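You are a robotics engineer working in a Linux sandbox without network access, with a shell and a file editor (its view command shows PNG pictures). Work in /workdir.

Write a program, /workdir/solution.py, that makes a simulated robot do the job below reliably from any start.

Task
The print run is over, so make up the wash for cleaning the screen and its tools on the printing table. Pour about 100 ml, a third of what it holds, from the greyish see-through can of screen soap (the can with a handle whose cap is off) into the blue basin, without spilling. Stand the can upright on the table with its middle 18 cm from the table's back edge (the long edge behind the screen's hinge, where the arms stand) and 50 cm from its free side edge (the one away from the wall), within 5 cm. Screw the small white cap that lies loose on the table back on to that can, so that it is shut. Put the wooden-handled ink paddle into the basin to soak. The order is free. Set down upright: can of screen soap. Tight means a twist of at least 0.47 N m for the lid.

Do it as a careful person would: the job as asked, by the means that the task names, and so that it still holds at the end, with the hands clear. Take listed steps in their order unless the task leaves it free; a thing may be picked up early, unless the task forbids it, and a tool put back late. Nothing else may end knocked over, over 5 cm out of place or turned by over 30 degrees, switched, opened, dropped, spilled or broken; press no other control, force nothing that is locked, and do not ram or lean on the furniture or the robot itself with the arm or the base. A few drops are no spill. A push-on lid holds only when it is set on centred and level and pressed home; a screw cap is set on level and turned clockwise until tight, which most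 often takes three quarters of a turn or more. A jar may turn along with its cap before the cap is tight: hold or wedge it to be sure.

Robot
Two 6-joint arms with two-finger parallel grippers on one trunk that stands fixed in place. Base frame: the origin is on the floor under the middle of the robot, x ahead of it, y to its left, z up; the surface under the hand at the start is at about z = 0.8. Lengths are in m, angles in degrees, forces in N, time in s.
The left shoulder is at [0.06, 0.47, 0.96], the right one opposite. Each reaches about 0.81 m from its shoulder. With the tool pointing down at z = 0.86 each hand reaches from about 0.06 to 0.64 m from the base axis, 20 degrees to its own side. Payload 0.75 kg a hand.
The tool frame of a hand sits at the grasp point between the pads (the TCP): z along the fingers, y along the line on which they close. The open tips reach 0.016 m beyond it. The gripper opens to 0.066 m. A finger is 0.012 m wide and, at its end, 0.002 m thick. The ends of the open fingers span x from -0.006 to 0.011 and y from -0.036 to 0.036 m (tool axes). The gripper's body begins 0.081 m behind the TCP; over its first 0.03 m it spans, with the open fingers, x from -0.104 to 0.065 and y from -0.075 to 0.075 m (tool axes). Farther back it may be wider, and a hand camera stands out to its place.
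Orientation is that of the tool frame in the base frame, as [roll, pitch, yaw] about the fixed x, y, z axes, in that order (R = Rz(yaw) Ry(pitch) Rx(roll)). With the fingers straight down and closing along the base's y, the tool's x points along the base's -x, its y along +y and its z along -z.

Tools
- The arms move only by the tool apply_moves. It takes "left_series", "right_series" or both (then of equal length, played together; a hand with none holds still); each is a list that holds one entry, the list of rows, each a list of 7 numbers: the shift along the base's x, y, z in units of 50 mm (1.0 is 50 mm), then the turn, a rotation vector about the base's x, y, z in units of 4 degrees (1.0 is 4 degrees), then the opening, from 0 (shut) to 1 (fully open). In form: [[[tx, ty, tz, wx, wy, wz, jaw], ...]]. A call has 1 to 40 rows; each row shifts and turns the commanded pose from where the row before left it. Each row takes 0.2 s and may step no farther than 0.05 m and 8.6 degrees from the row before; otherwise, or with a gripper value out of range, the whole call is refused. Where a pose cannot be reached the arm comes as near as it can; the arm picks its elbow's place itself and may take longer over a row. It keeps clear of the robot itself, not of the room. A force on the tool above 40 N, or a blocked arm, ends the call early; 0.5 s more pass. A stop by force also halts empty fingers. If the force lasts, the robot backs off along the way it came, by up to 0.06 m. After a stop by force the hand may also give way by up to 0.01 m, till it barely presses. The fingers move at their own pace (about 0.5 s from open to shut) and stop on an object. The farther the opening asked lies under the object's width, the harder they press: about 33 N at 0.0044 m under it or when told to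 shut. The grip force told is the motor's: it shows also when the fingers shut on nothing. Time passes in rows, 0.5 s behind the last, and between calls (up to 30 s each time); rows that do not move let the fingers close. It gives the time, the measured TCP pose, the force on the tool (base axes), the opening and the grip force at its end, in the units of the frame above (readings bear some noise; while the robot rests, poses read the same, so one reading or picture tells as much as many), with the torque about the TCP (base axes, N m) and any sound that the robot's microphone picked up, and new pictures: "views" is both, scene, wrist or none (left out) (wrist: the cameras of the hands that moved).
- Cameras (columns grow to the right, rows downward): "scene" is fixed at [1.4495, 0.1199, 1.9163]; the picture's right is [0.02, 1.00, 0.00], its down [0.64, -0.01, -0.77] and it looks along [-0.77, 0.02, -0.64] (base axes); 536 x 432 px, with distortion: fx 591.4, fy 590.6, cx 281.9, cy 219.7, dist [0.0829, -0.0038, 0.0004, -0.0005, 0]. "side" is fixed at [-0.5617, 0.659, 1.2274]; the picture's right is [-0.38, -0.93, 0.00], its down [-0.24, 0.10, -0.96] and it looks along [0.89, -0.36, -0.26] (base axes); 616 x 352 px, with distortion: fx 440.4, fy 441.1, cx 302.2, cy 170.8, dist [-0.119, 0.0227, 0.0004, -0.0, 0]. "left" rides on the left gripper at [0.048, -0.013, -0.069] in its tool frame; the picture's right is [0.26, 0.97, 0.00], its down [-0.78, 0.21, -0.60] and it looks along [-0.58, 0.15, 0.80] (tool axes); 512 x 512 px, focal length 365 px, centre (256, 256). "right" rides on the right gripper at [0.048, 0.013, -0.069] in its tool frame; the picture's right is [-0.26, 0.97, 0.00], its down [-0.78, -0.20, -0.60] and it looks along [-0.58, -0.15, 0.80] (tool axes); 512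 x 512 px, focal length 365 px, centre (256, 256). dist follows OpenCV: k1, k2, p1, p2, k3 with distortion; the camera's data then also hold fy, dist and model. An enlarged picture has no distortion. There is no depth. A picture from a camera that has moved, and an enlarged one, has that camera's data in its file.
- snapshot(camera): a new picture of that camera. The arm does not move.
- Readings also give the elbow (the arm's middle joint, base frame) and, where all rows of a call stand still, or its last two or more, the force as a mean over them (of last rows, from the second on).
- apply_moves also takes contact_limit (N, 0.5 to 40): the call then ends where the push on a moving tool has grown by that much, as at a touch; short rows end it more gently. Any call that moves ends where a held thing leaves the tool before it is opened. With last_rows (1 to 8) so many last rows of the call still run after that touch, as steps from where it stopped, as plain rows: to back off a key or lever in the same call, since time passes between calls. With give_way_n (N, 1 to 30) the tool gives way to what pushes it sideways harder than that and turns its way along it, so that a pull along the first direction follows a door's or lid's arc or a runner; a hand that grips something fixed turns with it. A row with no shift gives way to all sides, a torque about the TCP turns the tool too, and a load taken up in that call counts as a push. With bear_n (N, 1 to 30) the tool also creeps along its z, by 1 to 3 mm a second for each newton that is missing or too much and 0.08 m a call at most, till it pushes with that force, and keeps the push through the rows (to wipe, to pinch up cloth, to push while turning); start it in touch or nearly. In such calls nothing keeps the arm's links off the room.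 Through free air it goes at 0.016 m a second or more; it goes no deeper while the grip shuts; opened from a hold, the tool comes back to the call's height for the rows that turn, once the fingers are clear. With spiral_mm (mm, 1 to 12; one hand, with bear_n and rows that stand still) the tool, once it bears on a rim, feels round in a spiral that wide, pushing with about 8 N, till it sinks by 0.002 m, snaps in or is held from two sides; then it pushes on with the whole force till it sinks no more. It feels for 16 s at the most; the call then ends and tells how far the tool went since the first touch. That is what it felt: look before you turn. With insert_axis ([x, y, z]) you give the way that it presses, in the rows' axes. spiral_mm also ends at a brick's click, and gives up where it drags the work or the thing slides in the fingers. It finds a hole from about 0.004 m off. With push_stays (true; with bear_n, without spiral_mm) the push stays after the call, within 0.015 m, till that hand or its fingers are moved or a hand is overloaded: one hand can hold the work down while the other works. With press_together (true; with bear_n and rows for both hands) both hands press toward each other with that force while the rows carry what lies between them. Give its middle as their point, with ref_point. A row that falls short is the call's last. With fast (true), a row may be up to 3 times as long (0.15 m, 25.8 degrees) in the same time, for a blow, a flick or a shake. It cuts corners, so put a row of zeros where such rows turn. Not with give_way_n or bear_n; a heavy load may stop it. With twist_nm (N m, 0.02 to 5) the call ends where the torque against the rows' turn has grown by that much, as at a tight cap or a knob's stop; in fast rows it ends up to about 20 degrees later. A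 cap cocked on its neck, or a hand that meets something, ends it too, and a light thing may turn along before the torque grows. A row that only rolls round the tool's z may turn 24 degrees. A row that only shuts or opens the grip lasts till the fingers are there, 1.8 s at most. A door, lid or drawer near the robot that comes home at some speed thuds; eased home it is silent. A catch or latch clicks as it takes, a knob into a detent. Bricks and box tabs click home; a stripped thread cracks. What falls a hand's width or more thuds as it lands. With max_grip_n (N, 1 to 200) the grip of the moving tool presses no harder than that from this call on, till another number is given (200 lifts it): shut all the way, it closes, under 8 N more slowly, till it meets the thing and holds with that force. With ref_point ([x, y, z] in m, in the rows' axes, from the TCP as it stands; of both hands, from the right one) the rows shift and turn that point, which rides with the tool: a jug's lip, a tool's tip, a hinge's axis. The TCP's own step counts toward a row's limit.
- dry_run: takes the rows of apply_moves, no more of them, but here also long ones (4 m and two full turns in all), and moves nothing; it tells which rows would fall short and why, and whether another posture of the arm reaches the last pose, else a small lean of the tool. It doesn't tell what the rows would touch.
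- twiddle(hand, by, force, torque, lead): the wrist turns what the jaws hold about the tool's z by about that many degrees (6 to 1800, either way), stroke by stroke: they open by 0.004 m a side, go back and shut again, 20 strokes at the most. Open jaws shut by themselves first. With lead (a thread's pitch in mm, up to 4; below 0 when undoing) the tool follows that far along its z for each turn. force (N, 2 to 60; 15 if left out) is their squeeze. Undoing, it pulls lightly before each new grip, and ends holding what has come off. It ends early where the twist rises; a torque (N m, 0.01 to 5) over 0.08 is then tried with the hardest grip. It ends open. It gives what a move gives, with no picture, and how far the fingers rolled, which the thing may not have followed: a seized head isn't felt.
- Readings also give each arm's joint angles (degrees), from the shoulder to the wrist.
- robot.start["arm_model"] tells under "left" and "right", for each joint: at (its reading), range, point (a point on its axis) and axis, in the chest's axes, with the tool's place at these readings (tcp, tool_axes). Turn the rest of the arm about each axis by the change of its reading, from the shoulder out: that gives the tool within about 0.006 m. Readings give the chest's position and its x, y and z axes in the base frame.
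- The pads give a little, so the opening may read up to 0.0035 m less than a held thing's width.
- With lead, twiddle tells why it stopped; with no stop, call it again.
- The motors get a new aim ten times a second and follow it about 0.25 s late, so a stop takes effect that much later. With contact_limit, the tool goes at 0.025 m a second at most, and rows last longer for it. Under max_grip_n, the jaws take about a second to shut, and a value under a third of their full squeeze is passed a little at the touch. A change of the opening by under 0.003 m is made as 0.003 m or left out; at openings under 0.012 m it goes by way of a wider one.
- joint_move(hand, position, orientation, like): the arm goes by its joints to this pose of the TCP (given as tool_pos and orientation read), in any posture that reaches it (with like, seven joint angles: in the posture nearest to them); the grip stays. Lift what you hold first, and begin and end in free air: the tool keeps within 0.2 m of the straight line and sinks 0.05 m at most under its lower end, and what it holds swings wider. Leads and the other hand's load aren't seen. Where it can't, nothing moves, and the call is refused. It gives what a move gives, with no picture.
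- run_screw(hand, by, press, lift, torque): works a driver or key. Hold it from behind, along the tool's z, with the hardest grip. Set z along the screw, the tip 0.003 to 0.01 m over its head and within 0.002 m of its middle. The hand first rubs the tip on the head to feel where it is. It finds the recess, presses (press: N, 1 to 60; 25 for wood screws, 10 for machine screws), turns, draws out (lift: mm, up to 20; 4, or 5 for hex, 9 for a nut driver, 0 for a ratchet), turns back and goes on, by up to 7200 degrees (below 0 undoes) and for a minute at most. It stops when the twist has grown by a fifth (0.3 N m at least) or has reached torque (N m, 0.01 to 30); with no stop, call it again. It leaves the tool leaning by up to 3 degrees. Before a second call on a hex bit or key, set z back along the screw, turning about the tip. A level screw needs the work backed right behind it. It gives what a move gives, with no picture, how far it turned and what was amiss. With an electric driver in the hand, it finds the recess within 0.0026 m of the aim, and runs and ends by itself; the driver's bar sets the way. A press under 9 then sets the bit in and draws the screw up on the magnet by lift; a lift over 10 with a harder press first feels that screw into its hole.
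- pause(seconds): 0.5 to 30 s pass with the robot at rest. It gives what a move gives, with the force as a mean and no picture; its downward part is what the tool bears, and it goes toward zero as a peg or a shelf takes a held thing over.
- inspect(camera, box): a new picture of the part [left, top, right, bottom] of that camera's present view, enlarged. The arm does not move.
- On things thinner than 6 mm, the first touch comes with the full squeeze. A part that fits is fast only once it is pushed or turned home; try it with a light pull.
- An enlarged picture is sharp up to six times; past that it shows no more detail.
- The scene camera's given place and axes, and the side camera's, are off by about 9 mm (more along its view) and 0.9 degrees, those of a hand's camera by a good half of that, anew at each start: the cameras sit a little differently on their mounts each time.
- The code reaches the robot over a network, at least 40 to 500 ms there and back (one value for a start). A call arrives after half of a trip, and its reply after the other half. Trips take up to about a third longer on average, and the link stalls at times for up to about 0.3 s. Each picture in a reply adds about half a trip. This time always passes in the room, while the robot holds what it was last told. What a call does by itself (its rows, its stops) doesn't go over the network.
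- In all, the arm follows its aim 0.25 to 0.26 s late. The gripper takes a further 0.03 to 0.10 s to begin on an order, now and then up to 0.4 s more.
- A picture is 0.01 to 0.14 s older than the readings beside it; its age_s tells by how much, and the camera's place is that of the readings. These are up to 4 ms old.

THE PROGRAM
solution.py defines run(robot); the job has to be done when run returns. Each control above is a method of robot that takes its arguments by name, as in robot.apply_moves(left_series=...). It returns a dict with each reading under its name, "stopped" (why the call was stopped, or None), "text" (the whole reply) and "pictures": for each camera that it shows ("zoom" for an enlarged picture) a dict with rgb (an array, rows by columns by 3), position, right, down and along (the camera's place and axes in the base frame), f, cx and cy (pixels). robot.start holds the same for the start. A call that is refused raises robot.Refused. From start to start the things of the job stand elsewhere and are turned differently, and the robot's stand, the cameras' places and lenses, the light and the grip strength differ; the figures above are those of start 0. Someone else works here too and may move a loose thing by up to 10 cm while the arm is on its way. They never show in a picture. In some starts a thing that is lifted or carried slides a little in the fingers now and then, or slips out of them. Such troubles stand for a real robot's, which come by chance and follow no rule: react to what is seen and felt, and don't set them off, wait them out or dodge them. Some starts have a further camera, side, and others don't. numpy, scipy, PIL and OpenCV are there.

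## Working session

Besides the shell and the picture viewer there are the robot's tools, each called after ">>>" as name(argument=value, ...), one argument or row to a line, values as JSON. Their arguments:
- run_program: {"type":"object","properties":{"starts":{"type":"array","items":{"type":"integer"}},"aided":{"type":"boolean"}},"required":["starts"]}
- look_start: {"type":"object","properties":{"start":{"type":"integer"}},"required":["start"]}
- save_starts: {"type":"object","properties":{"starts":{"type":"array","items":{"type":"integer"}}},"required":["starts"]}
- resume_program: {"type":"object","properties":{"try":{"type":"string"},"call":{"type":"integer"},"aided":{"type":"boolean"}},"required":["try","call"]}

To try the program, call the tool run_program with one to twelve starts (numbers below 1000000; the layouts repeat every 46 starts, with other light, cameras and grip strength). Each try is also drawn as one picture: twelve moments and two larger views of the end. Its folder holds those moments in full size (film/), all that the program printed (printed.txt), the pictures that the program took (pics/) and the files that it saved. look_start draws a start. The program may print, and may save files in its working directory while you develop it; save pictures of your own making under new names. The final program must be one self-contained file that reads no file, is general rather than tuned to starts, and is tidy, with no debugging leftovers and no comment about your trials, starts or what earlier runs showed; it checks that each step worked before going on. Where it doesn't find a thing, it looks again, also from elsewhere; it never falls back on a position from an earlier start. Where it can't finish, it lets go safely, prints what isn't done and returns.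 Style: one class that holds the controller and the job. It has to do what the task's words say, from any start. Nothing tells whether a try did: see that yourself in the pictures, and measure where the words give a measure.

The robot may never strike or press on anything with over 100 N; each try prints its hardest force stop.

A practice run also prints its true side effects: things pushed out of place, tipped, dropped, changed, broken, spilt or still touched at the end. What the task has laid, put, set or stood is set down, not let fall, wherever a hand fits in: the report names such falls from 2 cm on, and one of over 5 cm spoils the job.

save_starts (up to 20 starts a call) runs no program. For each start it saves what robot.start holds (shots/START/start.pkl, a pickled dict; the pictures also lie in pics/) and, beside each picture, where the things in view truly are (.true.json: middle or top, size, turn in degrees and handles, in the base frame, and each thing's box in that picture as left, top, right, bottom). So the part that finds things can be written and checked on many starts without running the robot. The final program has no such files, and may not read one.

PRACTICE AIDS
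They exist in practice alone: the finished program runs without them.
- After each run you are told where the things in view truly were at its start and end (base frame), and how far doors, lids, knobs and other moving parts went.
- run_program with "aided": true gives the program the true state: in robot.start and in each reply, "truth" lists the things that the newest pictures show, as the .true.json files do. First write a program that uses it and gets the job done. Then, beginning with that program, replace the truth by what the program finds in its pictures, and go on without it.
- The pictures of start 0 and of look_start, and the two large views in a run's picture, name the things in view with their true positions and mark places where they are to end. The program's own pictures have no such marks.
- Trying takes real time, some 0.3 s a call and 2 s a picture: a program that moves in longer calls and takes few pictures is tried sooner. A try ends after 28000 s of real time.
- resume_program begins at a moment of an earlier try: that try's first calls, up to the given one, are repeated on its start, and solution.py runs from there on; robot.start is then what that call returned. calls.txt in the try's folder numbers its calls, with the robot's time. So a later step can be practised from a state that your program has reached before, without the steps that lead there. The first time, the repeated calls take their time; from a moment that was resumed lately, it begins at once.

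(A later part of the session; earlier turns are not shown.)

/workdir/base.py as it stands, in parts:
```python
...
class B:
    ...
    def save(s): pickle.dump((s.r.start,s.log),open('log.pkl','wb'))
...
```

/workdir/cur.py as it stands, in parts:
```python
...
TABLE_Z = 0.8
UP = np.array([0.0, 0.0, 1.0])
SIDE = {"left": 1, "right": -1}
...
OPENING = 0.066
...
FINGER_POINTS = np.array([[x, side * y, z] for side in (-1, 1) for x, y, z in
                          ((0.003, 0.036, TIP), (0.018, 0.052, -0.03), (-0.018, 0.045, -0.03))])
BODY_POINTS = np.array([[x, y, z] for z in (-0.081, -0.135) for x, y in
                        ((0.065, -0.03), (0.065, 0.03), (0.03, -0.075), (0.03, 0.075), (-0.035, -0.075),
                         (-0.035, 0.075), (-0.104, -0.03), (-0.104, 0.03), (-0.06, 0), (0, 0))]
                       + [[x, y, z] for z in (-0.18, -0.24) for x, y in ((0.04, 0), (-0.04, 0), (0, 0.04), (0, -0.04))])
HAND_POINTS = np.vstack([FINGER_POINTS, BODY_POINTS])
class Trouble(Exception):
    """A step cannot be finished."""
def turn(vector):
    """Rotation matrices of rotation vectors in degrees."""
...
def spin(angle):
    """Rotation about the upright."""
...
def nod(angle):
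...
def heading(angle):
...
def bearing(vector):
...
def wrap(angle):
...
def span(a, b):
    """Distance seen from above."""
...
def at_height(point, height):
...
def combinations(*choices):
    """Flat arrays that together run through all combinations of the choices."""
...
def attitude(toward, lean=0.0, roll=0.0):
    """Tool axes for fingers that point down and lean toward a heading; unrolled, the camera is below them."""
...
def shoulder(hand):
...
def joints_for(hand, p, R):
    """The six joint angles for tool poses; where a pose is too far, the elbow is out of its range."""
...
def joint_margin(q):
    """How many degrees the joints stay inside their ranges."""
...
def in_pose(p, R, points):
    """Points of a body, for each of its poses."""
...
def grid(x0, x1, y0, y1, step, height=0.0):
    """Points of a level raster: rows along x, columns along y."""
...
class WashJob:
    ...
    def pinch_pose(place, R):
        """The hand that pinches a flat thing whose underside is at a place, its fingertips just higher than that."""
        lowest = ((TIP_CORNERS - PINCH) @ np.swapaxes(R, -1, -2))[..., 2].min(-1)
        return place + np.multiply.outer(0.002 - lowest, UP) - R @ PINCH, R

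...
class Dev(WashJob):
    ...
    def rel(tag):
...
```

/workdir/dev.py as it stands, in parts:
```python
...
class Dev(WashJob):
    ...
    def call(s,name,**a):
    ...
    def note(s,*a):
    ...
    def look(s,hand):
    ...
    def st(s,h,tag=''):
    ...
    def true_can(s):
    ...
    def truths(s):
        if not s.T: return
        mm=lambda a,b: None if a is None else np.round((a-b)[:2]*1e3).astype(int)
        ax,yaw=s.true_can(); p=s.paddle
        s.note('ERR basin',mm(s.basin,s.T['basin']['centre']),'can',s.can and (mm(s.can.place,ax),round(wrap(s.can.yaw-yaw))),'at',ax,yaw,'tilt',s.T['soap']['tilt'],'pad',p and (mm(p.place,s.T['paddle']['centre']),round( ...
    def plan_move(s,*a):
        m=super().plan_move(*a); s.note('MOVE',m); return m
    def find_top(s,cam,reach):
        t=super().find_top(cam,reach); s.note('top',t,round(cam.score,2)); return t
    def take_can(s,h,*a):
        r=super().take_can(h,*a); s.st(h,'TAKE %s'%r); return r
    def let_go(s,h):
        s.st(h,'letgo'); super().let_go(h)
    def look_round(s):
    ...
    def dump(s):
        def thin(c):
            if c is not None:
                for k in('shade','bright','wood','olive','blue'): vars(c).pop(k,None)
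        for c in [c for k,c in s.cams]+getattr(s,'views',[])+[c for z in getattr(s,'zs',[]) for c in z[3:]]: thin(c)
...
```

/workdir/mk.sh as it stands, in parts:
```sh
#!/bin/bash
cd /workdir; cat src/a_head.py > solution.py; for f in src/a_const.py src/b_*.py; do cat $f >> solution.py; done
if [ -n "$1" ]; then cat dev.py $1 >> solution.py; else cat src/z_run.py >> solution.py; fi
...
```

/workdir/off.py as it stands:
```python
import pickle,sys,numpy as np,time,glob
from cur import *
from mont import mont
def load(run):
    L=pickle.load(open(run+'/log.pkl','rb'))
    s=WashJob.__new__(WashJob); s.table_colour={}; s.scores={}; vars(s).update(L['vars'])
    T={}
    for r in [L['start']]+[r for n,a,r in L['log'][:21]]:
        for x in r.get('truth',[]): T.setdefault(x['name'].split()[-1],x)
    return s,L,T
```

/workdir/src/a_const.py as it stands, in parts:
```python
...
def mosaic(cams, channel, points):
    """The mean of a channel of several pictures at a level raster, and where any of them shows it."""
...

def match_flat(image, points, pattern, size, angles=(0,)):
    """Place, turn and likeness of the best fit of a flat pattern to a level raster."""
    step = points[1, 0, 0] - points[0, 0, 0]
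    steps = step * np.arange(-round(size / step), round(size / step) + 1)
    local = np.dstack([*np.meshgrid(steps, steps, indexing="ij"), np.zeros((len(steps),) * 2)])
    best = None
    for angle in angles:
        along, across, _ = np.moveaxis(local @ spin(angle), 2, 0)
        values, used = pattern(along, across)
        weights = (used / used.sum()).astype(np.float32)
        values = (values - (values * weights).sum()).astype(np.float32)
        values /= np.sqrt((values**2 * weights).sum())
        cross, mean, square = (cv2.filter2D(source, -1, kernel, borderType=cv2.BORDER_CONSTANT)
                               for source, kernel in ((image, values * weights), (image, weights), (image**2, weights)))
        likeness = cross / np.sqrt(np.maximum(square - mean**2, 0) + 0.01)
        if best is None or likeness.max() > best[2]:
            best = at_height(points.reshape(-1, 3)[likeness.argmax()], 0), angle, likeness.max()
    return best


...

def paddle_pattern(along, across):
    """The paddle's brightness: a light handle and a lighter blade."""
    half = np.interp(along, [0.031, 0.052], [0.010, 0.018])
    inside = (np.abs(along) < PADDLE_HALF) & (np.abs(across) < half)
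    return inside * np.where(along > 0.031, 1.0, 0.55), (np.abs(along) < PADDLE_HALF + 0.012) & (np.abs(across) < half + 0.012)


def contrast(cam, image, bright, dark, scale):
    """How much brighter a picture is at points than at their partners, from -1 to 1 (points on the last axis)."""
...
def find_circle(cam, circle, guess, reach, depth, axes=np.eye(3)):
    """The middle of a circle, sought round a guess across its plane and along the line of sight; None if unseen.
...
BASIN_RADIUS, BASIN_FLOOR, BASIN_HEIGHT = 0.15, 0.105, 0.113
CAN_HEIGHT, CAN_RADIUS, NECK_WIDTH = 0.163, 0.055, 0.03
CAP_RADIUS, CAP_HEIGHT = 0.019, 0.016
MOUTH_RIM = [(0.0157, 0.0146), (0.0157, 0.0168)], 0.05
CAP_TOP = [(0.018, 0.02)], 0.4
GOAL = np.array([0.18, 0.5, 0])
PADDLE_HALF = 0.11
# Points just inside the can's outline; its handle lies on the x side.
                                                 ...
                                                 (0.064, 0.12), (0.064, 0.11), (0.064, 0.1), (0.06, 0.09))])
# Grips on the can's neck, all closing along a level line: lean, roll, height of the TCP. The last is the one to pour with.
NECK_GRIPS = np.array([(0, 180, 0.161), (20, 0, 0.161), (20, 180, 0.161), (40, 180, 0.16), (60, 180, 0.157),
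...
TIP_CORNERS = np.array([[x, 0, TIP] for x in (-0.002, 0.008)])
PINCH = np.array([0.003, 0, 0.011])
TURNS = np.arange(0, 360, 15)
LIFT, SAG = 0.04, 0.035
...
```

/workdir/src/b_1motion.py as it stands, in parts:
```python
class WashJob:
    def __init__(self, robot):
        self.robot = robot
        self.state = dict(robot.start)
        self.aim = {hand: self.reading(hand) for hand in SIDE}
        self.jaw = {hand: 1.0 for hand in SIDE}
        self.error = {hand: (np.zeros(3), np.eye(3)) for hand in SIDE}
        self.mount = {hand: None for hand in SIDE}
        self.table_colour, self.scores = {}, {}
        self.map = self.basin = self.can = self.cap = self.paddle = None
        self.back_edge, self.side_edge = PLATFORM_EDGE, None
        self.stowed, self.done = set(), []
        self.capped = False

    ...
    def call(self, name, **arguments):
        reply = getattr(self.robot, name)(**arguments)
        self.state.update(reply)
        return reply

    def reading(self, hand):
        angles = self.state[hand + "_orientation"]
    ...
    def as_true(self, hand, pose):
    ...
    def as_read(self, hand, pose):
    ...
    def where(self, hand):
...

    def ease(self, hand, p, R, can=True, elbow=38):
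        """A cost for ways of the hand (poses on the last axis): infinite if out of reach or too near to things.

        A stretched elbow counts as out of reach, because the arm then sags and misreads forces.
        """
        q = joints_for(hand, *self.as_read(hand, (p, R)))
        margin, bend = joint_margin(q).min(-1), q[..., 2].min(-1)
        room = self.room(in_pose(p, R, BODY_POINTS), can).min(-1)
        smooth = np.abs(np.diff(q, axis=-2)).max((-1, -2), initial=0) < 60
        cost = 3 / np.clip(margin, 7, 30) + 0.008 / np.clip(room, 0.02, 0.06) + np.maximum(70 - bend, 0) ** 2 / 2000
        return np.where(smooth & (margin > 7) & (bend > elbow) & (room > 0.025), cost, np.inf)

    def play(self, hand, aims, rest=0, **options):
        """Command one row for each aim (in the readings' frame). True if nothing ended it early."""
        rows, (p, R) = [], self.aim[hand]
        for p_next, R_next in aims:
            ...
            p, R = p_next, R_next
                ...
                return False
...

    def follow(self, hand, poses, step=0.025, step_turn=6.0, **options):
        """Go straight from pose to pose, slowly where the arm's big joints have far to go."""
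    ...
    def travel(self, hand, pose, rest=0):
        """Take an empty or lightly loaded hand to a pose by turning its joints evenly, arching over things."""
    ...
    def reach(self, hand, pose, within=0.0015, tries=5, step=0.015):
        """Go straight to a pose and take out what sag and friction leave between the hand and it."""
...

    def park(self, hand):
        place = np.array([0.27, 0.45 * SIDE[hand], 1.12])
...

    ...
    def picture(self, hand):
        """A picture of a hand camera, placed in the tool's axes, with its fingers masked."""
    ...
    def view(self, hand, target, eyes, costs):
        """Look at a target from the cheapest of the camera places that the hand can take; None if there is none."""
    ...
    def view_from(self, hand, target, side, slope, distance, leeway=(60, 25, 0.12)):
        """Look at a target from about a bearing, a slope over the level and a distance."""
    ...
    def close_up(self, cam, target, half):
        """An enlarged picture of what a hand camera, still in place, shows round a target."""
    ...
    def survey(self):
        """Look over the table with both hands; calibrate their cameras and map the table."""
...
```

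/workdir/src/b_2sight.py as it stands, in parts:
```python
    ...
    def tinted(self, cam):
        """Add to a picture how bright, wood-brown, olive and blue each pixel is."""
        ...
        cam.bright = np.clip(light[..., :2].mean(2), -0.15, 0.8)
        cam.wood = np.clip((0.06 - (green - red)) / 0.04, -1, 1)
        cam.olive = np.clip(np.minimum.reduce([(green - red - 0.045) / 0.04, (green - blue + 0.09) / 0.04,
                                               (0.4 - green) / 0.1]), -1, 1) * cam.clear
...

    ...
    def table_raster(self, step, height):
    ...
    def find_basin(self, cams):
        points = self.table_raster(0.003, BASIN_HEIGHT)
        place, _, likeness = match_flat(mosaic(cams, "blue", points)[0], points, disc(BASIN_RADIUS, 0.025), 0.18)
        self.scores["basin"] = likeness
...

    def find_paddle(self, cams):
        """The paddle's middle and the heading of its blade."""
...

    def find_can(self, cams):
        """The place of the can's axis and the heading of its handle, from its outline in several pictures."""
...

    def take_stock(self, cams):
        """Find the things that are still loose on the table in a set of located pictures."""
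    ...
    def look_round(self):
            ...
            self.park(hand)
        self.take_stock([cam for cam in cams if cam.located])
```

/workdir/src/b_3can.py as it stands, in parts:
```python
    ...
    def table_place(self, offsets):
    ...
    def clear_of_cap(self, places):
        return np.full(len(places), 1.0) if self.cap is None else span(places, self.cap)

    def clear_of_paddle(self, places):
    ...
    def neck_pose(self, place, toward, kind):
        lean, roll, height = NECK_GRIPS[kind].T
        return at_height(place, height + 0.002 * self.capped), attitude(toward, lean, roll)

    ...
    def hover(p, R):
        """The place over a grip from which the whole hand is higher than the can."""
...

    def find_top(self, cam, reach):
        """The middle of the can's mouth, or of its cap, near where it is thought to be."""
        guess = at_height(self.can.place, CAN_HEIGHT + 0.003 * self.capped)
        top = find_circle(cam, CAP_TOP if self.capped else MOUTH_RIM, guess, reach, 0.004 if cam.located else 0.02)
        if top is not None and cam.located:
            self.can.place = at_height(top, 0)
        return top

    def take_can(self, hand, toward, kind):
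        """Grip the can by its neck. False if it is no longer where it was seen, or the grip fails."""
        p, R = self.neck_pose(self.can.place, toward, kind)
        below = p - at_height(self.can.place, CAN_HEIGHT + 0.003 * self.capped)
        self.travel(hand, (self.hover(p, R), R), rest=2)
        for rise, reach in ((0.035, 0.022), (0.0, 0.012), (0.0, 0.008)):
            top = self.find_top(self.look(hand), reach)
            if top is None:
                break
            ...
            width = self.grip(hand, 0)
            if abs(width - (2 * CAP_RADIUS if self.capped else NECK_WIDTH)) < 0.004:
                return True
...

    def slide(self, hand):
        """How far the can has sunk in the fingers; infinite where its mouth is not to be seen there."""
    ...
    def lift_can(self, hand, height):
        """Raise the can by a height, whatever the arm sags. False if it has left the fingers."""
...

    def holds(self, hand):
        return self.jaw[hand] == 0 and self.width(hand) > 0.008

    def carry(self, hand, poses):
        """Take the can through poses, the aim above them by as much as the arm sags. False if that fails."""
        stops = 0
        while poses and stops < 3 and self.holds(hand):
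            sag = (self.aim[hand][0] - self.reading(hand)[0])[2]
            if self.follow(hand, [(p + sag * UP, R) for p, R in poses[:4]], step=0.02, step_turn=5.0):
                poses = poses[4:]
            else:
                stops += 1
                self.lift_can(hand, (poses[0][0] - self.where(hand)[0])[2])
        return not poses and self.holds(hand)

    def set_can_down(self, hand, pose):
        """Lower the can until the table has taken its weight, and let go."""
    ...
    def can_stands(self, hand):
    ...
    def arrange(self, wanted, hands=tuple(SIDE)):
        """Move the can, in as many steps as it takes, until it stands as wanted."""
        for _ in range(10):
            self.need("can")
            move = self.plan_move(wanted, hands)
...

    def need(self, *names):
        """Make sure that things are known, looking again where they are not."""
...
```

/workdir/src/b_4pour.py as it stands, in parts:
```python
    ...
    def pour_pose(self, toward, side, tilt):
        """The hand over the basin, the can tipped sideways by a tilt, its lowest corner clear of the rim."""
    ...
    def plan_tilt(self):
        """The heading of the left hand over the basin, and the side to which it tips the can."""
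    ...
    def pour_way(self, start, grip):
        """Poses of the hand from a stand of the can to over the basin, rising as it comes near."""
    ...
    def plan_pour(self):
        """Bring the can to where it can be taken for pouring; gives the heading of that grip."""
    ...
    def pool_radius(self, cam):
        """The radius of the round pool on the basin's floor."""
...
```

```bash
cd /workdir && python3 - <<'E'
def sub(p,a,b):
    t=open(p).read(); assert t.count(a)==1,(p,a,t.count(a)); open(p,'w').write(t.replace(a,b))
def cut(p,a,b,new):
    t=open(p).read(); i=t.index(a); j=t.index(b,i) if b else len(t); open(p,'w').write(t[:i]+new+t[j:])
p='src/a_const.py'
cut(p,'def match_flat','def paddle_pattern','''def match_flat(view, points, pattern, size, angles=(0,)):
    """Place, turn and likeness of the best fit of a flat pattern to the seen part of a level raster."""
    seen = view[1].astype(np.float32)
    image, step = view[0] * seen, points[1, 0, 0] - points[0, 0, 0]
    steps = step * np.arange(-round(size / step), round(size / step) + 1)
    local = np.dstack([*np.meshgrid(steps, steps, indexing="ij"), np.zeros((len(steps),) * 2)])
    best = None
    for angle in angles:
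        along, across, _ = np.moveaxis(local @ spin(angle), 2, 0)
        values, used = pattern(along, across)
        share, a, aa, b, bb, ab = (
            cv2.filter2D(source, -1, (values**power * used / used.sum()).astype(np.float32), borderType=cv2.BORDER_CONSTANT)
            for source, power in ((seen, 0), (seen, 1), (seen, 2), (image, 0), (image**2, 0), (image, 1)))
        spreads = (np.maximum(aa * share - a**2, 0) + 1e-4) * (np.maximum(bb * share - b**2, 0) + 0.01 * share**2 + 1e-4)
        likeness = (ab * share - a * b) / np.sqrt(spreads) * np.interp(share, [0.15, 0.4, 1], [0, 0.9, 1])
        if best is None or likeness.max() > best[2]:
            best = at_height(points.reshape(-1, 3)[likeness.argmax()], 0), angle, likeness.max()
    return best


def disc(radius, inner, outer):
    """A bright disc, of which a ring counts."""
    return lambda u, v: (1.0 * (np.hypot(u, v) < radius), (np.hypot(u, v) >= inner) & (np.hypot(u, v) < outer))


''')
sub(p,'# Grips on the can','''# Pairs of points inside and outside of the can's outline from above: along the handle, and beside the corners.
HANDLE_EDGES = np.array([[[x, side * y, z] for side in (-1, 1) for x, z in
                          ((0.05, 0.137), (0.056, 0.134), (0.061, 0.129), (0.063, 0.12))] for y in (0.005, 0.013)])
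CORNER_EDGES = np.array([[radius * heading(corner + side * angle) + 0.117 * UP for side in (-1, 1) for corner in
                          range(45, 360, 90)] for radius, angle in ((0.047, 9), (0.0505, 23))])
# Grips on the can''')
sub(p,'GOAL = ','''CAP_SEAT, TIGHT_TWIST, THREAD_PITCH = 0.169, 0.7, 3
# Millilitres to pour, to the square metre of the pool's radius, and to the degree of tilt once the pool fills the floor.
DOSE, POOL_VOLUME, TILT_VOLUME = 100, 8200, 14.5
GOAL = ''')
sub(p,'PADDLE_HALF = 0.11','PADDLE_HALF, PADDLE_PINCH, PADDLE_DIP = 0.11, -0.02, 16\nPINCH_WIDTH = {"cap": 0.037, "paddle": 0.019}')

p='src/b_2sight.py'
sub(p,'''        cam.wood = np.clip((0.06 - (green - red)) / 0.04, -1, 1)
        cam.olive = np.clip(np.minimum.reduce([(green - red - 0.045) / 0.04,''','''        cam.green = green - red
        cam.wood = np.clip((0.06 - cam.green) / 0.04, -1, 1)
        cam.olive = np.clip(np.minimum.reduce([(cam.green - 0.037) / 0.035,''')
sub(p,'match_flat(mosaic(cams, "blue", points)[0], points, disc(BASIN_RADIUS, 0.025), 0.18)','match_flat(mosaic(cams, "blue", points), points, disc(BASIN_RADIUS, 0.125, 0.175), 0.18)')
cut(p,'    def find_paddle','    def find_can','''    def find_paddle(self, cams, near=None):
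        """The paddle's middle and the heading of its blade."""
        if near is None:
            points = self.table_raster(0.003, 0.012)
            place, yaw, _ = match_flat(mosaic(cams, "bright", points), points, paddle_pattern, 0.125, range(0, 360, 4))
            near = SimpleNamespace(place=place, yaw=yaw)
        x, y, _ = near.place
        points = grid(x - 0.15, x + 0.15, y - 0.15, y + 0.15, 0.0012, 0.012)
        place, yaw, likeness = match_flat(mosaic(cams, "bright", points), points, paddle_pattern, 0.125,
                                          near.yaw + np.arange(-5, 6))
        self.scores["paddle"] = likeness
        return SimpleNamespace(place=place, yaw=yaw) if likeness > 0.6 else None

    def find_cap(self, cams, near=None):
        if near is None:
            points = self.table_raster(0.0015, CAP_HEIGHT)
        else:
            x, y, _ = near.place
            points = grid(x - 0.05, x + 0.05, y - 0.05, y + 0.05, 0.0004, CAP_HEIGHT)
        place, _, likeness = match_flat(mosaic(cams, "bright", points), points, disc(CAP_RADIUS, 0, 0.027), 0.028)
        self.scores["cap"] = likeness
        return SimpleNamespace(place=place, yaw=0) if likeness > 0.7 else None

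''')
sub(p,'''    def take_stock''','''    def find_top(self, cam, reach):
        """The middle of the can's mouth, or of its cap, near where it is thought to be; renews the can's stand."""
        guess = at_height(self.can.place, self.can_height)
        top = find_circle(cam, CAP_TOP if self.can_height > CAN_HEIGHT else MOUTH_RIM, guess, reach,
                          0.002 if cam.located else 0.02)
        if top is not None and cam.located:
            self.can.place = at_height(top, 0)
            turns = self.can.yaw + np.arange(-24, 25, 2)
            fit = sum(contrast(cam, cam.green, *(in_pose(self.can.place, spin(turns), side) for side in edges), 0.04)
                      for edges in (HANDLE_EDGES, CORNER_EDGES))
            self.scores["yaw"] = fit.max()
            if fit.max() > 1.1:
                self.can.yaw = turns[fit.argmax()]
        return top

    def take_stock''')
sub(p,'''        self.take_stock([cam for cam in cams if cam.located])
''','''        self.take_stock([cam for cam in cams if cam.located])

    def need(self, *names):
        """Make sure that things are known, looking again where they are not."""
        for _ in range(2):
            if any(getattr(self, name) is None for name in names):
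                self.look_round()
        for name in names:
            if getattr(self, name) is None:
                raise Trouble(f"the {name} is not to be found")
''')
p='src/b_3can.py'
cut(p,'    def find_top','    def take_can','')
cut(p,'    def need(self',None,'')
t=open(p).read().rstrip()+'\n'
t=t.replace('span(places, self.cap)','span(places, self.cap.place)').replace('CAN_HEIGHT + 0.003 * self.capped','self.can_height').replace('height + 0.002 * self.capped','height + self.can_height - CAN_HEIGHT').replace('2 * CAP_RADIUS if self.capped else','PINCH_WIDTH["cap"] if self.can_height > CAN_HEIGHT else')
t=t.replace('self.need("can")','self.need("can", "basin")')
open(p,'w').write(t)
cut(p,'    def let_go','    def slide','')
cut(p,'    def holds','    def carry(','')
p='src/b_1motion.py'
sub(p,'self.capped = False','self.can_height, self.poured = CAN_HEIGHT, 0')
sub(p,'''        reply = getattr(self.robot, name)(**arguments)
''','''        try:
            reply = getattr(self.robot, name)(**arguments)
        except self.robot.Refused as refusal:
            raise Trouble(f"the robot refused: {refusal}") from refusal
''')
sub(p,'''    def park(self, hand):''','''    def holds(self, hand):
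        return self.jaw[hand] == 0 and self.width(hand) > 0.008

    def let_go(self, hand, opening=OPENING):
        self.grip(hand, opening)
        p, R = self.where(hand)
        self.jaw[hand] = 1.0
        self.reach(hand, (np.maximum(p, self.hover(p, R)), R), tries=1)

    def make_room_for(self, hand):
        other, = set(SIDE) - {hand}
        if not self.holds(other):
            self.park(other)

    def park(self, hand):''')
E
cat >> src/b_4pour.py <<'E'

    def watch_pool(self, cam):
        """The pool's radius once it has stopped growing."""
        radius = 0
        for _ in range(8):
            before, radius = radius, self.pool_radius(self.close_up(cam, at_height(self.basin, 0.02), BASIN_RADIUS))
            if radius < 0.012 or radius - before < 0.0011:
                break
            self.call("pause", seconds=0.8)
        return radius

    def dose(self, cam):
        """Tip the can degree by degree until the pool tells of enough soap. False if the grip fails first."""
        toward, side = self.plan_tilt()
        if not self.carry("left", [self.pour_pose(toward, side, tilt) for tilt in range(0, 71, 10)]):
            return False
        lag = self.as_true("left", self.aim["left"])[0] - self.where("left")[0]
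        tilt, known, width = 76, None, self.width("left")
        while self.poured < DOSE - 7 and tilt < 115:
            p, R = self.pour_pose(toward, side, tilt)
            if not self.follow("left", [(p + lag, R)], step_turn=2) or self.width("left") < width - 0.002:
                break
            radius = self.watch_pool(cam)
            volume = POOL_VOLUME * radius**2
            if radius > 0.012 and volume > self.poured + 2 and (radius < 0.1 or known is None):
                known = volume, self.tilt("left")
            if known:
                volume = max(volume, known[0] + TILT_VOLUME * (self.tilt("left") - known[1] - (radius < 0.1)))
            self.poured = max(self.poured, volume)
            self.note("pool", tilt, round(self.tilt("left"), 1), self.T and self.T["soap"]["tilt"], round(radius * 1e3, 1), round(self.poured), self.width("left"))
            tilt += 2 if self.poured < 50 else 1
        back = [self.pour_pose(toward, side, angle) for angle in range(80, -1, -10)]
        self.follow("left", [(p + lag, R) for p, R in back], step=0.02, step_turn=5)
        return self.poured >= DOSE - 7

    def basin_view(self):
        """A picture of the basin by the right hand, in which the basin is found anew."""
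        for side, slope in ((-115, 52), (-100, 45), (-125, 58)):
            cam = self.view_from("right", self.basin, side, slope, 0.5, (25, 12, 0.2))
            place = self.find_basin([cam]) if cam and cam.located else None
            self.note("basin", place, self.scores["basin"])
            if place is not None:
                if span(place, self.basin) > 0.012:
                    self.basin = place
                return cam
        return None

    def pour(self):
        for _ in range(6):
            grip = self.plan_pour()
            self.make_room_for("left")
            if not self.take_can("left", grip, -1):
                self.look_round()
                continue
            home, way = self.where("left"), list(zip(*self.pour_way(self.can.place, grip)))
            seat = self.slide("left")
            try:
                if self.lift_can("left", way[0][0][2] - home[0][2]) and self.carry("left", way[1:]):
                    cam = self.basin_view()
                    if cam and self.slide("left") < min(seat, 0.002) + 0.005:
                        self.dose(cam)
            finally:
                self.park("right")
                nearest = np.argmin([span(p, self.where("left")[0]) for p, _ in way])
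                self.carry("left", way[nearest::-1] + [(home[0] + LIFT * UP, home[1])])
                self.set_can_down("left", home)
            if not self.can_stands("left"):
                self.look_round()
            if self.poured >= DOSE - 7:
                return
        raise Trouble(f"only about {self.poured:.0f} ml are poured")
E
cat > src/b_5pick.py <<'E'

    # ---- the flat things: cap and paddle ----

    @staticmethod
    def pinch_pose(place, R):
        """The hand that pinches a flat thing whose underside is at a place, its fingertips just higher than that."""
        lowest = ((TIP_CORNERS - PINCH) @ np.swapaxes(R, -1, -2))[..., 2].min(-1)
        return place + np.multiply.outer(0.002 - lowest, UP) - R @ PINCH, R

    def pinch_spot(self, name):
        thing = getattr(self, name)
        return thing.place + (name == "paddle") * PADDLE_PINCH * heading(thing.yaw)

    def pinches(self, name, most_lean):
        """The tool axes with which a flat thing can be pinched, and their costs."""
        ways = self.paddle.yaw + np.array([0, 180]) if name == "paddle" else TURNS
        toward, lean, roll = combinations(ways, np.arange(0, most_lean + 1, 7.5), (0, 180))
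        R = attitude(toward, lean, roll)
        tips = in_pose(*self.pinch_pose(self.pinch_spot(name), R), FINGER_POINTS[::3]).reshape(-1, 3)
        clear = self.clear_of_cap(tips) if name == "paddle" else self.clear_of_paddle(tips)
        return R, lean / 100 + 2.0 * (clear.reshape(-1, 2).min(1) < 0.028)

    def pinch_costs(self, hand, p, R):
        return self.ease(hand, np.stack([p, p + 0.1 * UP], -2), np.stack([R, R], -3), can=False, elbow=30)

    def choose_pinch(self, p, R, costs, keep_clear=None):
        """The index of the cheapest pinch (its poses on the second axis); the can is moved if it hinders them all."""
        usable = np.flatnonzero(np.isfinite(costs))
        if not len(usable):
            raise Trouble("a thing lies out of reach")
        points = in_pose(p[usable], R[usable], HAND_POINTS).reshape(len(usable), -1, 3)
        low = points[..., 2] < TABLE_Z + CAN_HEIGHT + 0.03

        def costs_with(places):
            gap = np.where(low, span(points, places[:, None, None]), 1).min(-1)
            if keep_clear is not None:
                gap = np.minimum(gap, span(keep_clear, places[:, None]).min(-1, keepdims=True))
            return np.where(gap > 0.095, costs[usable] + 0.006 / np.clip(gap - 0.07, 0.025, 0.06), np.inf)

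        self.arrange(lambda places, _: costs_with(places).min(1)[:, None])
        return usable[costs_with(self.can.place[None]).argmin()]

    def pinch(self, name, hand, R):
        """Come down on a flat thing and take it. False if it is no longer where it was seen, or the grip fails."""
        planned = getattr(self, name)
        pose = self.pinch_pose(self.pinch_spot(name), R)
        self.make_room_for(hand)
        self.travel(hand, (self.hover(*pose), R), rest=2)
        for rise in (0.07, 0.015, 0.0):
            cam = self.look(hand)
            if rise:
                found = getattr(self, "find_" + name)([cam], planned)
                self.note("sight", name, found, self.scores[name])
                if found is None or span(found.place, planned.place) > 0.025:
                    break
                setattr(self, name, found)
                pose = self.pinch_pose(self.pinch_spot(name), spin(found.yaw - planned.yaw) @ R)
            self.reach(hand, (pose[0] + rise * UP, pose[1]), tries=1 if rise > 0.03 else 4)
        else:
            p, R = self.where(hand)
            self.pinched = SimpleNamespace(place=R.T @ (found.place - p), axes=R.T @ spin(found.yaw))
            if abs(self.grip(hand, 0) - PINCH_WIDTH[name]) < 0.004:
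                return True
        self.let_go(hand)
        return False

    def hand_for(self, place, axes):
        """The pose of the hand that has the pinched thing at a place and in given axes."""
        R = axes @ self.pinched.axes.T
        return place - R @ self.pinched.place, R

    def lay(self, name, hand, place, yaw):
        """Lay the pinched thing on the table."""
        for rise, tries in ((0.02, 2), (0.004, 3), (-0.001, 1)):
            self.reach(hand, self.hand_for(place + rise * UP, spin(yaw)), tries=tries)
            if rise > 0.01:
                self.look(hand)
        self.let_go(hand, PINCH_WIDTH[name] + 0.02)
        found = getattr(self, "find_" + name)([self.look(hand)], SimpleNamespace(place=place, yaw=yaw))
        setattr(self, name, found)

    def shift_flat(self, name, place, swing=0):
        """Have the right hand lay a flat thing elsewhere, carrying it low."""
        thing, (R, costs) = getattr(self, name), self.pinches(name, 45)
        share = np.linspace(0, 1, 5)
        places = thing.place + share[:, None] * (place - thing.place)
        spots = places + spin(share * swing) @ (self.pinch_spot(name) - thing.place)
        p, R = self.pinch_pose(spots, spin(share * swing) @ R[:, None])
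        costs = costs + self.pinch_costs("right", p, R).max(1) + self.ease("right", p, R, can=False, elbow=30)
        ends = in_pose(places, spin(thing.yaw + share * swing), np.array([[-1, 0, 0], [1, 0, 0]]) * PADDLE_HALF)
        k = self.choose_pinch(p, R, costs, ends.reshape(-1, 3) if name == "paddle" else None)
        if not self.pinch(name, "right", R[k, 0]):
            return self.look_round()
        yaws = getattr(self, name).yaw + share * swing
        self.follow("right", [self.hand_for(spot + 0.045 * UP, spin(yaw)) for spot, yaw in zip(places, yaws)])
        if self.holds("right"):
            return self.lay(name, "right", place, yaws[-1])
        self.let_go("right")
        return self.look_round()

    def basin_room(self, points):
        """The least distance of points (on the last axis) from the basin's wall and rim."""
        radius, height = span(points, self.basin), points[..., 2] - TABLE_Z
        wall = np.interp(height, [0, BASIN_HEIGHT], [BASIN_FLOOR, BASIN_RADIUS - 0.005])
        return np.maximum(height - BASIN_HEIGHT, wall - radius).min(-1)

    def paddle_way(self, yaw):
        """Places and axes of the paddle from where it lies, over the basin and down into it, blade first."""
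        share, over = np.linspace(0, 1, 7), at_height(self.basin, 0.21)
        start = at_height(self.paddle.place, 0.21)
        turns = self.paddle.yaw + share * wrap(yaw - self.paddle.yaw)
        dipped = spin(yaw) @ nod(PADDLE_DIP)
        end = at_height(self.basin + 0.088 * heading(yaw), 0.006) - PADDLE_HALF * dipped[:, 0]
        places = [*(start + share[:, None] * (over - start)), end + 0.14 * UP, end + 0.07 * UP, end]
        return np.array(places), np.array([*spin(turns)] + [dipped] * 3)

    def soak_paddle(self):
        for _ in range(6):
            self.need("paddle", "basin", "can")
            R, costs = self.pinches("paddle", 37.5)
            p, R = self.pinch_pose(self.pinch_spot("paddle"), R)
            costs = costs + self.pinch_costs("left", p, R)
            onward = []
            for yaw in TURNS:
                places, axes = self.paddle_way(yaw)
                swing = axes @ spin(-self.paddle.yaw)
                way = places + np.einsum("wij,gj->gwi", swing, p - self.paddle.place), swing @ R[:, None]
                room = self.basin_room(in_pose(way[0][:, -1], way[1][:, -1], HAND_POINTS))
                free = self.way_costs("left", way[0][:, 1:], way[1][:, 1:], 25)
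                onward.append(np.where(room > 0.02, free + 0.004 / np.clip(room, 0.02, 0.05), np.inf))
            costs = costs + np.min(onward, 0)
            if not np.isfinite(costs.min()):
                self.shift_flat("paddle", np.array([self.back_edge + 0.07, min(0.03, self.basin[1] - 0.3), TABLE_Z]),
                                wrap(2 * (self.paddle.yaw - 105)) / -2)
                continue
            k = self.choose_pinch(p[:, None], R[:, None], costs, self.paddle.place + np.outer([-1, 1], PADDLE_HALF * heading(self.paddle.yaw)))
            if self.pinch("paddle", "left", R[k]) and self.sink_paddle(TURNS[np.argmin(onward, 0)[k]]):
                self.paddle = None
                self.stowed.add("paddle")
                return
            self.look_round()
        raise Trouble("the paddle did not get into the basin")

    def sink_paddle(self, yaw):
        """Take the pinched paddle into the basin. True if it is then seen there."""
        way = [self.hand_for(*pose) for pose in zip(*self.paddle_way(yaw))]
        self.reach("left", (self.where("left")[0] + 0.1 * UP, self.where("left")[1]), tries=1)
        if self.holds("left") and self.follow("left", way[:-2], rest=2) and self.holds("left"):
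            self.look("left")
            self.reach("left", way[-2], tries=2)
            self.reach("left", (way[-1][0] + 0.01 * UP, way[-1][1]), tries=3)
            self.reach("left", way[-1], tries=2)
        self.let_go("left", 0.045)
        self.look("left")
        return True
E
cat > src/b_6cap.py <<'E'

    # ---- capping ----

    @staticmethod
    def handle_way(place, yaw):
        """Poses of the left hand on its way to the can's handle: high, before it, and on it (on the last axis)."""
        R = attitude(yaw + 180, 75, 180)
        p = at_height(place + 0.055 * heading(yaw), 0.136)
        before = p - 0.05 * R[..., 2]
        return np.stack([before + 0.12 * UP, before, p], -2), np.stack([R] * 3, -3)

    def screw_costs(self, places):
        """Costs by place of the can and heading of the right hand that stands upright over it."""
        n, toward = combinations(np.arange(len(places)), TURNS)
        p, R = self.pinch_pose(at_height(places[n], CAP_SEAT - CAP_HEIGHT), attitude(toward))
        costs = self.ease("right", np.stack([p, p + 0.06 * UP], 1), np.stack([R, R], 1), can=False, elbow=50)
        return costs.reshape(len(places), -1)

    def capping_costs(self, places, _):
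        """Costs by place and turn of the can for holding it with the left hand and capping it with the right."""
        n, swing = combinations(np.arange(len(places)), TURNS)
        costs = self.ease("left", *self.handle_way(places[n], self.can.yaw + swing), can=False).reshape(len(places), -1)
        return costs + np.where(self.clear_of_cap(places) > 0.16, self.screw_costs(places).min(1), np.inf)[:, None]

    def hold_handle(self):
        """Pinch the can's handle with the left hand, so that the can cannot turn."""
        self.make_room_for("left")
        for stage, tries in enumerate((0, 2, 4)):
            p, R = self.handle_way(self.can.place, self.can.yaw)
            if tries:
                self.reach("left", (p[stage], R[stage]), tries=tries)
            else:
                self.travel("left", (p[stage], R[stage]), rest=2)
            if stage < 2 and self.find_top(self.look("left"), 0.022) is None:
                break
        else:
            if 0.01 < self.grip("left", 0) < 0.02:
                return True
        self.release_handle()
        return False

    def release_handle(self):
        self.grip("left", OPENING)
        p, R = self.where("left")
        self.reach("left", (p - 0.05 * R[:, 2], R), tries=1)
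        self.reach("left", (self.hover(p - 0.05 * R[:, 2], R), R), tries=1)

    def seat_cap(self):
        """Set the pinched cap level on the can's neck. True if it has sunk over it."""
        away = np.abs(wrap(TURNS - self.can.yaw - 180))
        R = attitude(TURNS[(self.screw_costs(self.can.place[None])[0] + away / 200).argmin()])
        axes = spin(bearing(R[:, 0]) - bearing(self.pinched.axes[0]))
        beside = self.hand_for(at_height(self.can.place - 0.032 * R[:, 0], CAN_HEIGHT + 0.035), axes)
        p, R = self.where("right")
        self.follow("right", [(np.r_[p[:2], beside[0][2] + 0.01], R)])
        if not self.holds("right"):
            return False
        self.travel("right", beside, rest=2)
        cam = self.tinted(self.picture("right"))
        cam.clear[:] = 1
        rise = CAP_HEIGHT * self.pinched.axes[:, 2]
        top = find_circle(cam, CAP_TOP, self.pinched.place + rise, 0.008, 0.012, self.pinched.axes)
        self.note("inhand", top, self.pinched.place + rise, cam.score)
        mouth = self.find_top(self.look("right"), 0.022)
        if top is None or mouth is None:
            return False
        self.pinched.place = top - rise
        for height, within in ((0.008, 0.002), (0.004, 0.001)):
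            self.reach("right", self.hand_for(at_height(mouth, CAN_HEIGHT + height), axes), within)
            self.look("right")
        self.rel("over")
        self.play("right", [], rest=10, bear_n=4, insert_axis=[0, 0, -1], spiral_mm=5)
        self.look("right")
        self.rel("on")
        p, R = self.where("right")
        self.note("seat", p + R @ top)
        return self.holds("right") and (p + R @ top)[2] < TABLE_Z + CAP_SEAT + 0.005

    def screw_cap(self):
        """Turn the seated cap until it is tight, and let go of it."""
        self.save("seated")
        reply = self.call("twiddle", hand="right", by=720, force=25, lead=THREAD_PITCH, torque=TIGHT_TWIST)
        self.look("right")
        self.rel("twiddled")
        self.aim["right"] = self.reading("right")
        self.let_go("right")
        return True

    def cap_can(self):
        for _ in range(6):
            self.need("cap", "can", "basin")
            spot = np.array([self.back_edge + 0.12, max(self.side_edge + 0.08, -0.32), TABLE_Z])
            if span(self.cap.place, spot) > 0.04:
                swing = bearing(spot - shoulder("right")) - bearing(self.cap.place - shoulder("right"))
                self.shift_flat("cap", spot, swing)
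                continue
            self.arrange(self.capping_costs)
            R, costs = self.pinches("cap", 0)
            p, R = self.pinch_pose(self.cap.place, R)
            k = self.choose_pinch(p[:, None], R[:, None], costs + self.pinch_costs("right", p, R))
            self.save("station")
            if not self.hold_handle():
                self.look_round()
                continue
            self.rel("handle")
            tight = False
            if self.pinch("cap", "right", R[k]):
                if self.seat_cap():
                    tight = self.screw_cap()
            self.release_handle()
            if tight:
                self.cap, self.can_height = None, CAP_SEAT - 0.002
                self.stowed.add("cap")
                return
            raise Trouble("todo")
        raise Trouble("the cap did not get on the can")

    # ---- the whole job ----

    def stand_can(self):
        def costs(places, _):
            middles = places[:, None] + 0.007 * heading(self.can.yaw + TURNS)
            miss = span(middles, self.table_place(GOAL))
            return np.where(miss < 0.025, 10 * miss, np.inf)

        self.arrange(costs)
E
python3 - <<'E'
p='/workdir/src/b_1motion.py'; t=open(p).read()
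a=t.index("    def ease(self"); b=t.index("    def play(")
t=t[:a]+'''    def way_costs(self, hand, p, R, elbow):
        """A cost for ways of the hand (poses on the last axis): infinite if out of reach.

        A stretched elbow costs more, because the arm then sags and misreads forces.
        """
        q = joints_for(hand, *self.as_read(hand, (p, R)))
        margin, bend = joint_margin(q).min(-1), q[..., 2].min(-1)
        smooth = np.abs(np.diff(q, axis=-2)).max((-1, -2)) < 60
        cost = 3 / np.clip(margin, 7, 30) + np.maximum(70 - bend, 0) ** 2 / 2000
        return np.where(smooth & (margin > 7) & (bend > elbow), cost, np.inf)

    def ease(self, hand, p, R, can=False, elbow=38):
        """The cost of ways, with a share for coming near the table or the basin."""
        room = self.room(in_pose(p, R, BODY_POINTS), can).min(-1)
        return self.way_costs(hand, p, R, elbow) + np.where(room > 0.025, 0.008 / np.clip(room, 0.02, 0.06), np.inf)

'''+t[b:]
open(p,'w').write(t)
p='/workdir/dev.py'; t=open(p).read()
t=t.replace("mm(s.cap,s.T['lid']['centre'])","s.cap and mm(s.cap.place,s.T['lid']['centre'])").replace("s.note('top',t,round(cam.score,2))","s.note('top',t,round(cam.score,2),'yaw',s.can.yaw,round(s.scores.get('yaw',0),2),s.T and s.T['soap']['yaw'])").replace("def let_go(s,h):\n        s.st(h,'letgo'); super().let_go(h)","def let_go(s,h,*a):\n        s.st(h,'letgo'); super().let_go(h,*a)").replace("'olive','blue')","'olive','blue','green')")
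t+='''def _rel(s,tag):
    if s.T:
        ax,yaw=s.true_can(); l=s.T['lid']; s.note('REL',tag,'lid-axis',np.round((np.array(l['centre'])-ax)*1e3,1),'tilt',l['tilt'],'can yaw',yaw,s.T['soap']['tilt'],ax,'rel',wrap(l['yaw']-yaw))
    s.st('right'); s.st('left')
Dev.rel=_rel
def _slide(s,h):
    v=WashJob.slide(s,h); s.note('slide',v,s.scores['slide'],s.width(h)); return v
Dev.slide=_slide
'''
open(p,'w').write(t)
E
cat > e14.py <<'E'
def experiment(s):
    s.views=s.survey(); s.truths(); s.note(s.scores)
    for f in (s.pour,s.soak_paddle,s.cap_can,s.stand_can):
        s.note('STEP',f.__name__); s.save(f.__name__); f(); s.truths()
    s.park('left'); s.park('right')
E
./mk.sh e14.py; cat q7.py
```

```text
from off import *
for run in sum([sorted(glob.glob(a)) for a in sys.argv[1:]],[]):
    s,L,T=load(run); V=s.views; t0=time.time()
    s.learn_colour(V); [s.tinted(c) for c in V]; s.find_edges(V); k=T['table']['top']
    b=s.find_basin(V); p=s.find_paddle(V); cap=s.find_cap(V); can=s.find_can(V)
    t=T['soap']; ax=np.array(t['centre'])-0.0145*heading(t['yaw'])
    mm=lambda a,b: None if a is None else np.round((a-b)[:2]*1e3).astype(int)
    print(run[5:],'edge',round((s.back_edge-k[0]+.125)*1e3),round((s.side_edge-k[1]+.6)*1e3),'basin',mm(b,T['basin']['centre']),'pad',p and (mm(p.place,T['paddle']['centre']),round(wrap(p.yaw-T['paddle']['yaw']))),
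      'cap',mm(cap,T['lid']['centre']) if 'lid' in T else cap,'can',can and (mm(can.place,ax),round(wrap(can.yaw-t['yaw']))),' '.join('%.2f'%v for v in s.scores.values()),round(time.time()-t0,1))
    if len(sys.argv)==2 and '012' in run:
      for k,c in L['cams'][:3]:
        s.tinted(c); t0=time.time(); m=s.find_mouth(c,at_height(ax,.163),0.012,0.016); print('   ',m is not None and np.round((m-at_height(ax,.163))*1e3,1),round(s.scores['mouth'],2),round(time.time()-t0,2))
```

```bash
cd /workdir && sed -i "s/mm(cap,T\['lid'\]/cap and mm(cap.place,T['lid']/" q7.py && python3 q7.py 'runs/013*' 'runs/012*' 2>&1 | grep -v '^   ' | tail -14
```

```text
Traceback (most recent call last):
  File "/workdir/q7.py", line 9, in <module>
  File "/workdir/q7.py", line 9, in <genexpr>
TypeError: not all arguments converted during string formatting
```

```bash
cd /workdir && sed -i "s/t0=time.time()\$/t0=time.time(); s.scores={}/; /if len(sys.argv)==2/,\$d" q7.py && python3 q7.py 'runs/013*' 'runs/012*' 2>&1 | tail -14
```

```text
013_start100 edge 0 2 basin [-1 -3] pad (array([ 0, -1]), 0) cap [1 0] can (array([2, 0]), -7) 0.88 0.88 0.92 6.46 2.5
013_start105 edge -2 8 basin [ 2 -4] pad (array([-1,  2]), -1) cap [-3  1] can (array([-4,  0]), 4) 0.90 0.89 0.91 7.19 2.4
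013_start135 edge -4 -8 basin [-3 -5] pad (array([-2, -5]), 0) cap [-2 -3] can (array([-3, -5]), 2) 0.78 0.85 0.92 5.47 2.3
013_start14 edge 2 0 basin [-7 -3] pad (array([ 2, -2]), 1) cap [ 3 -1] can (array([3, 1]), -6) 0.88 0.89 0.92 8.17 2.4
013_start95 edge 4 -2 basin [-1 -3] pad (array([ 4, -3]), 1) cap [ 6 -3] can (array([2, 1]), 3) 0.85 0.88 0.91 6.59 2.4
013_start96 edge 2 -6 basin [ 2 -5] pad (array([ 3, -4]), 0) cap [ 3 -5] can (array([ 1, -8]), -3) 0.85 0.89 0.91 6.73 2.3
012_start13 edge -2 6 basin [ 2 -3] pad (array([-1,  1]), 0) cap [-3  1] can (array([-2, -1]), 2) 0.90 0.90 0.91 6.89 2.4
012_start14 edge 2 0 basin [-7 -3] pad (array([ 2, -2]), 1) cap [ 3 -1] can (array([1, 3]), -6) 0.90 0.89 0.93 8.17 2.5
012_start30 edge -2 -2 basin [-4 -3] pad (array([-2, -3]), 0) cap [-1 -3] can (array([-5, -2]), 4) 0.87 0.90 0.92 6.30 2.5
012_start34 edge -2 2 basin [-2 -6] pad (array([-1, -2]), 0) cap [-3 -2] can (array([-6, -1]), 0) 0.88 0.88 0.91 5.90 2.4
```

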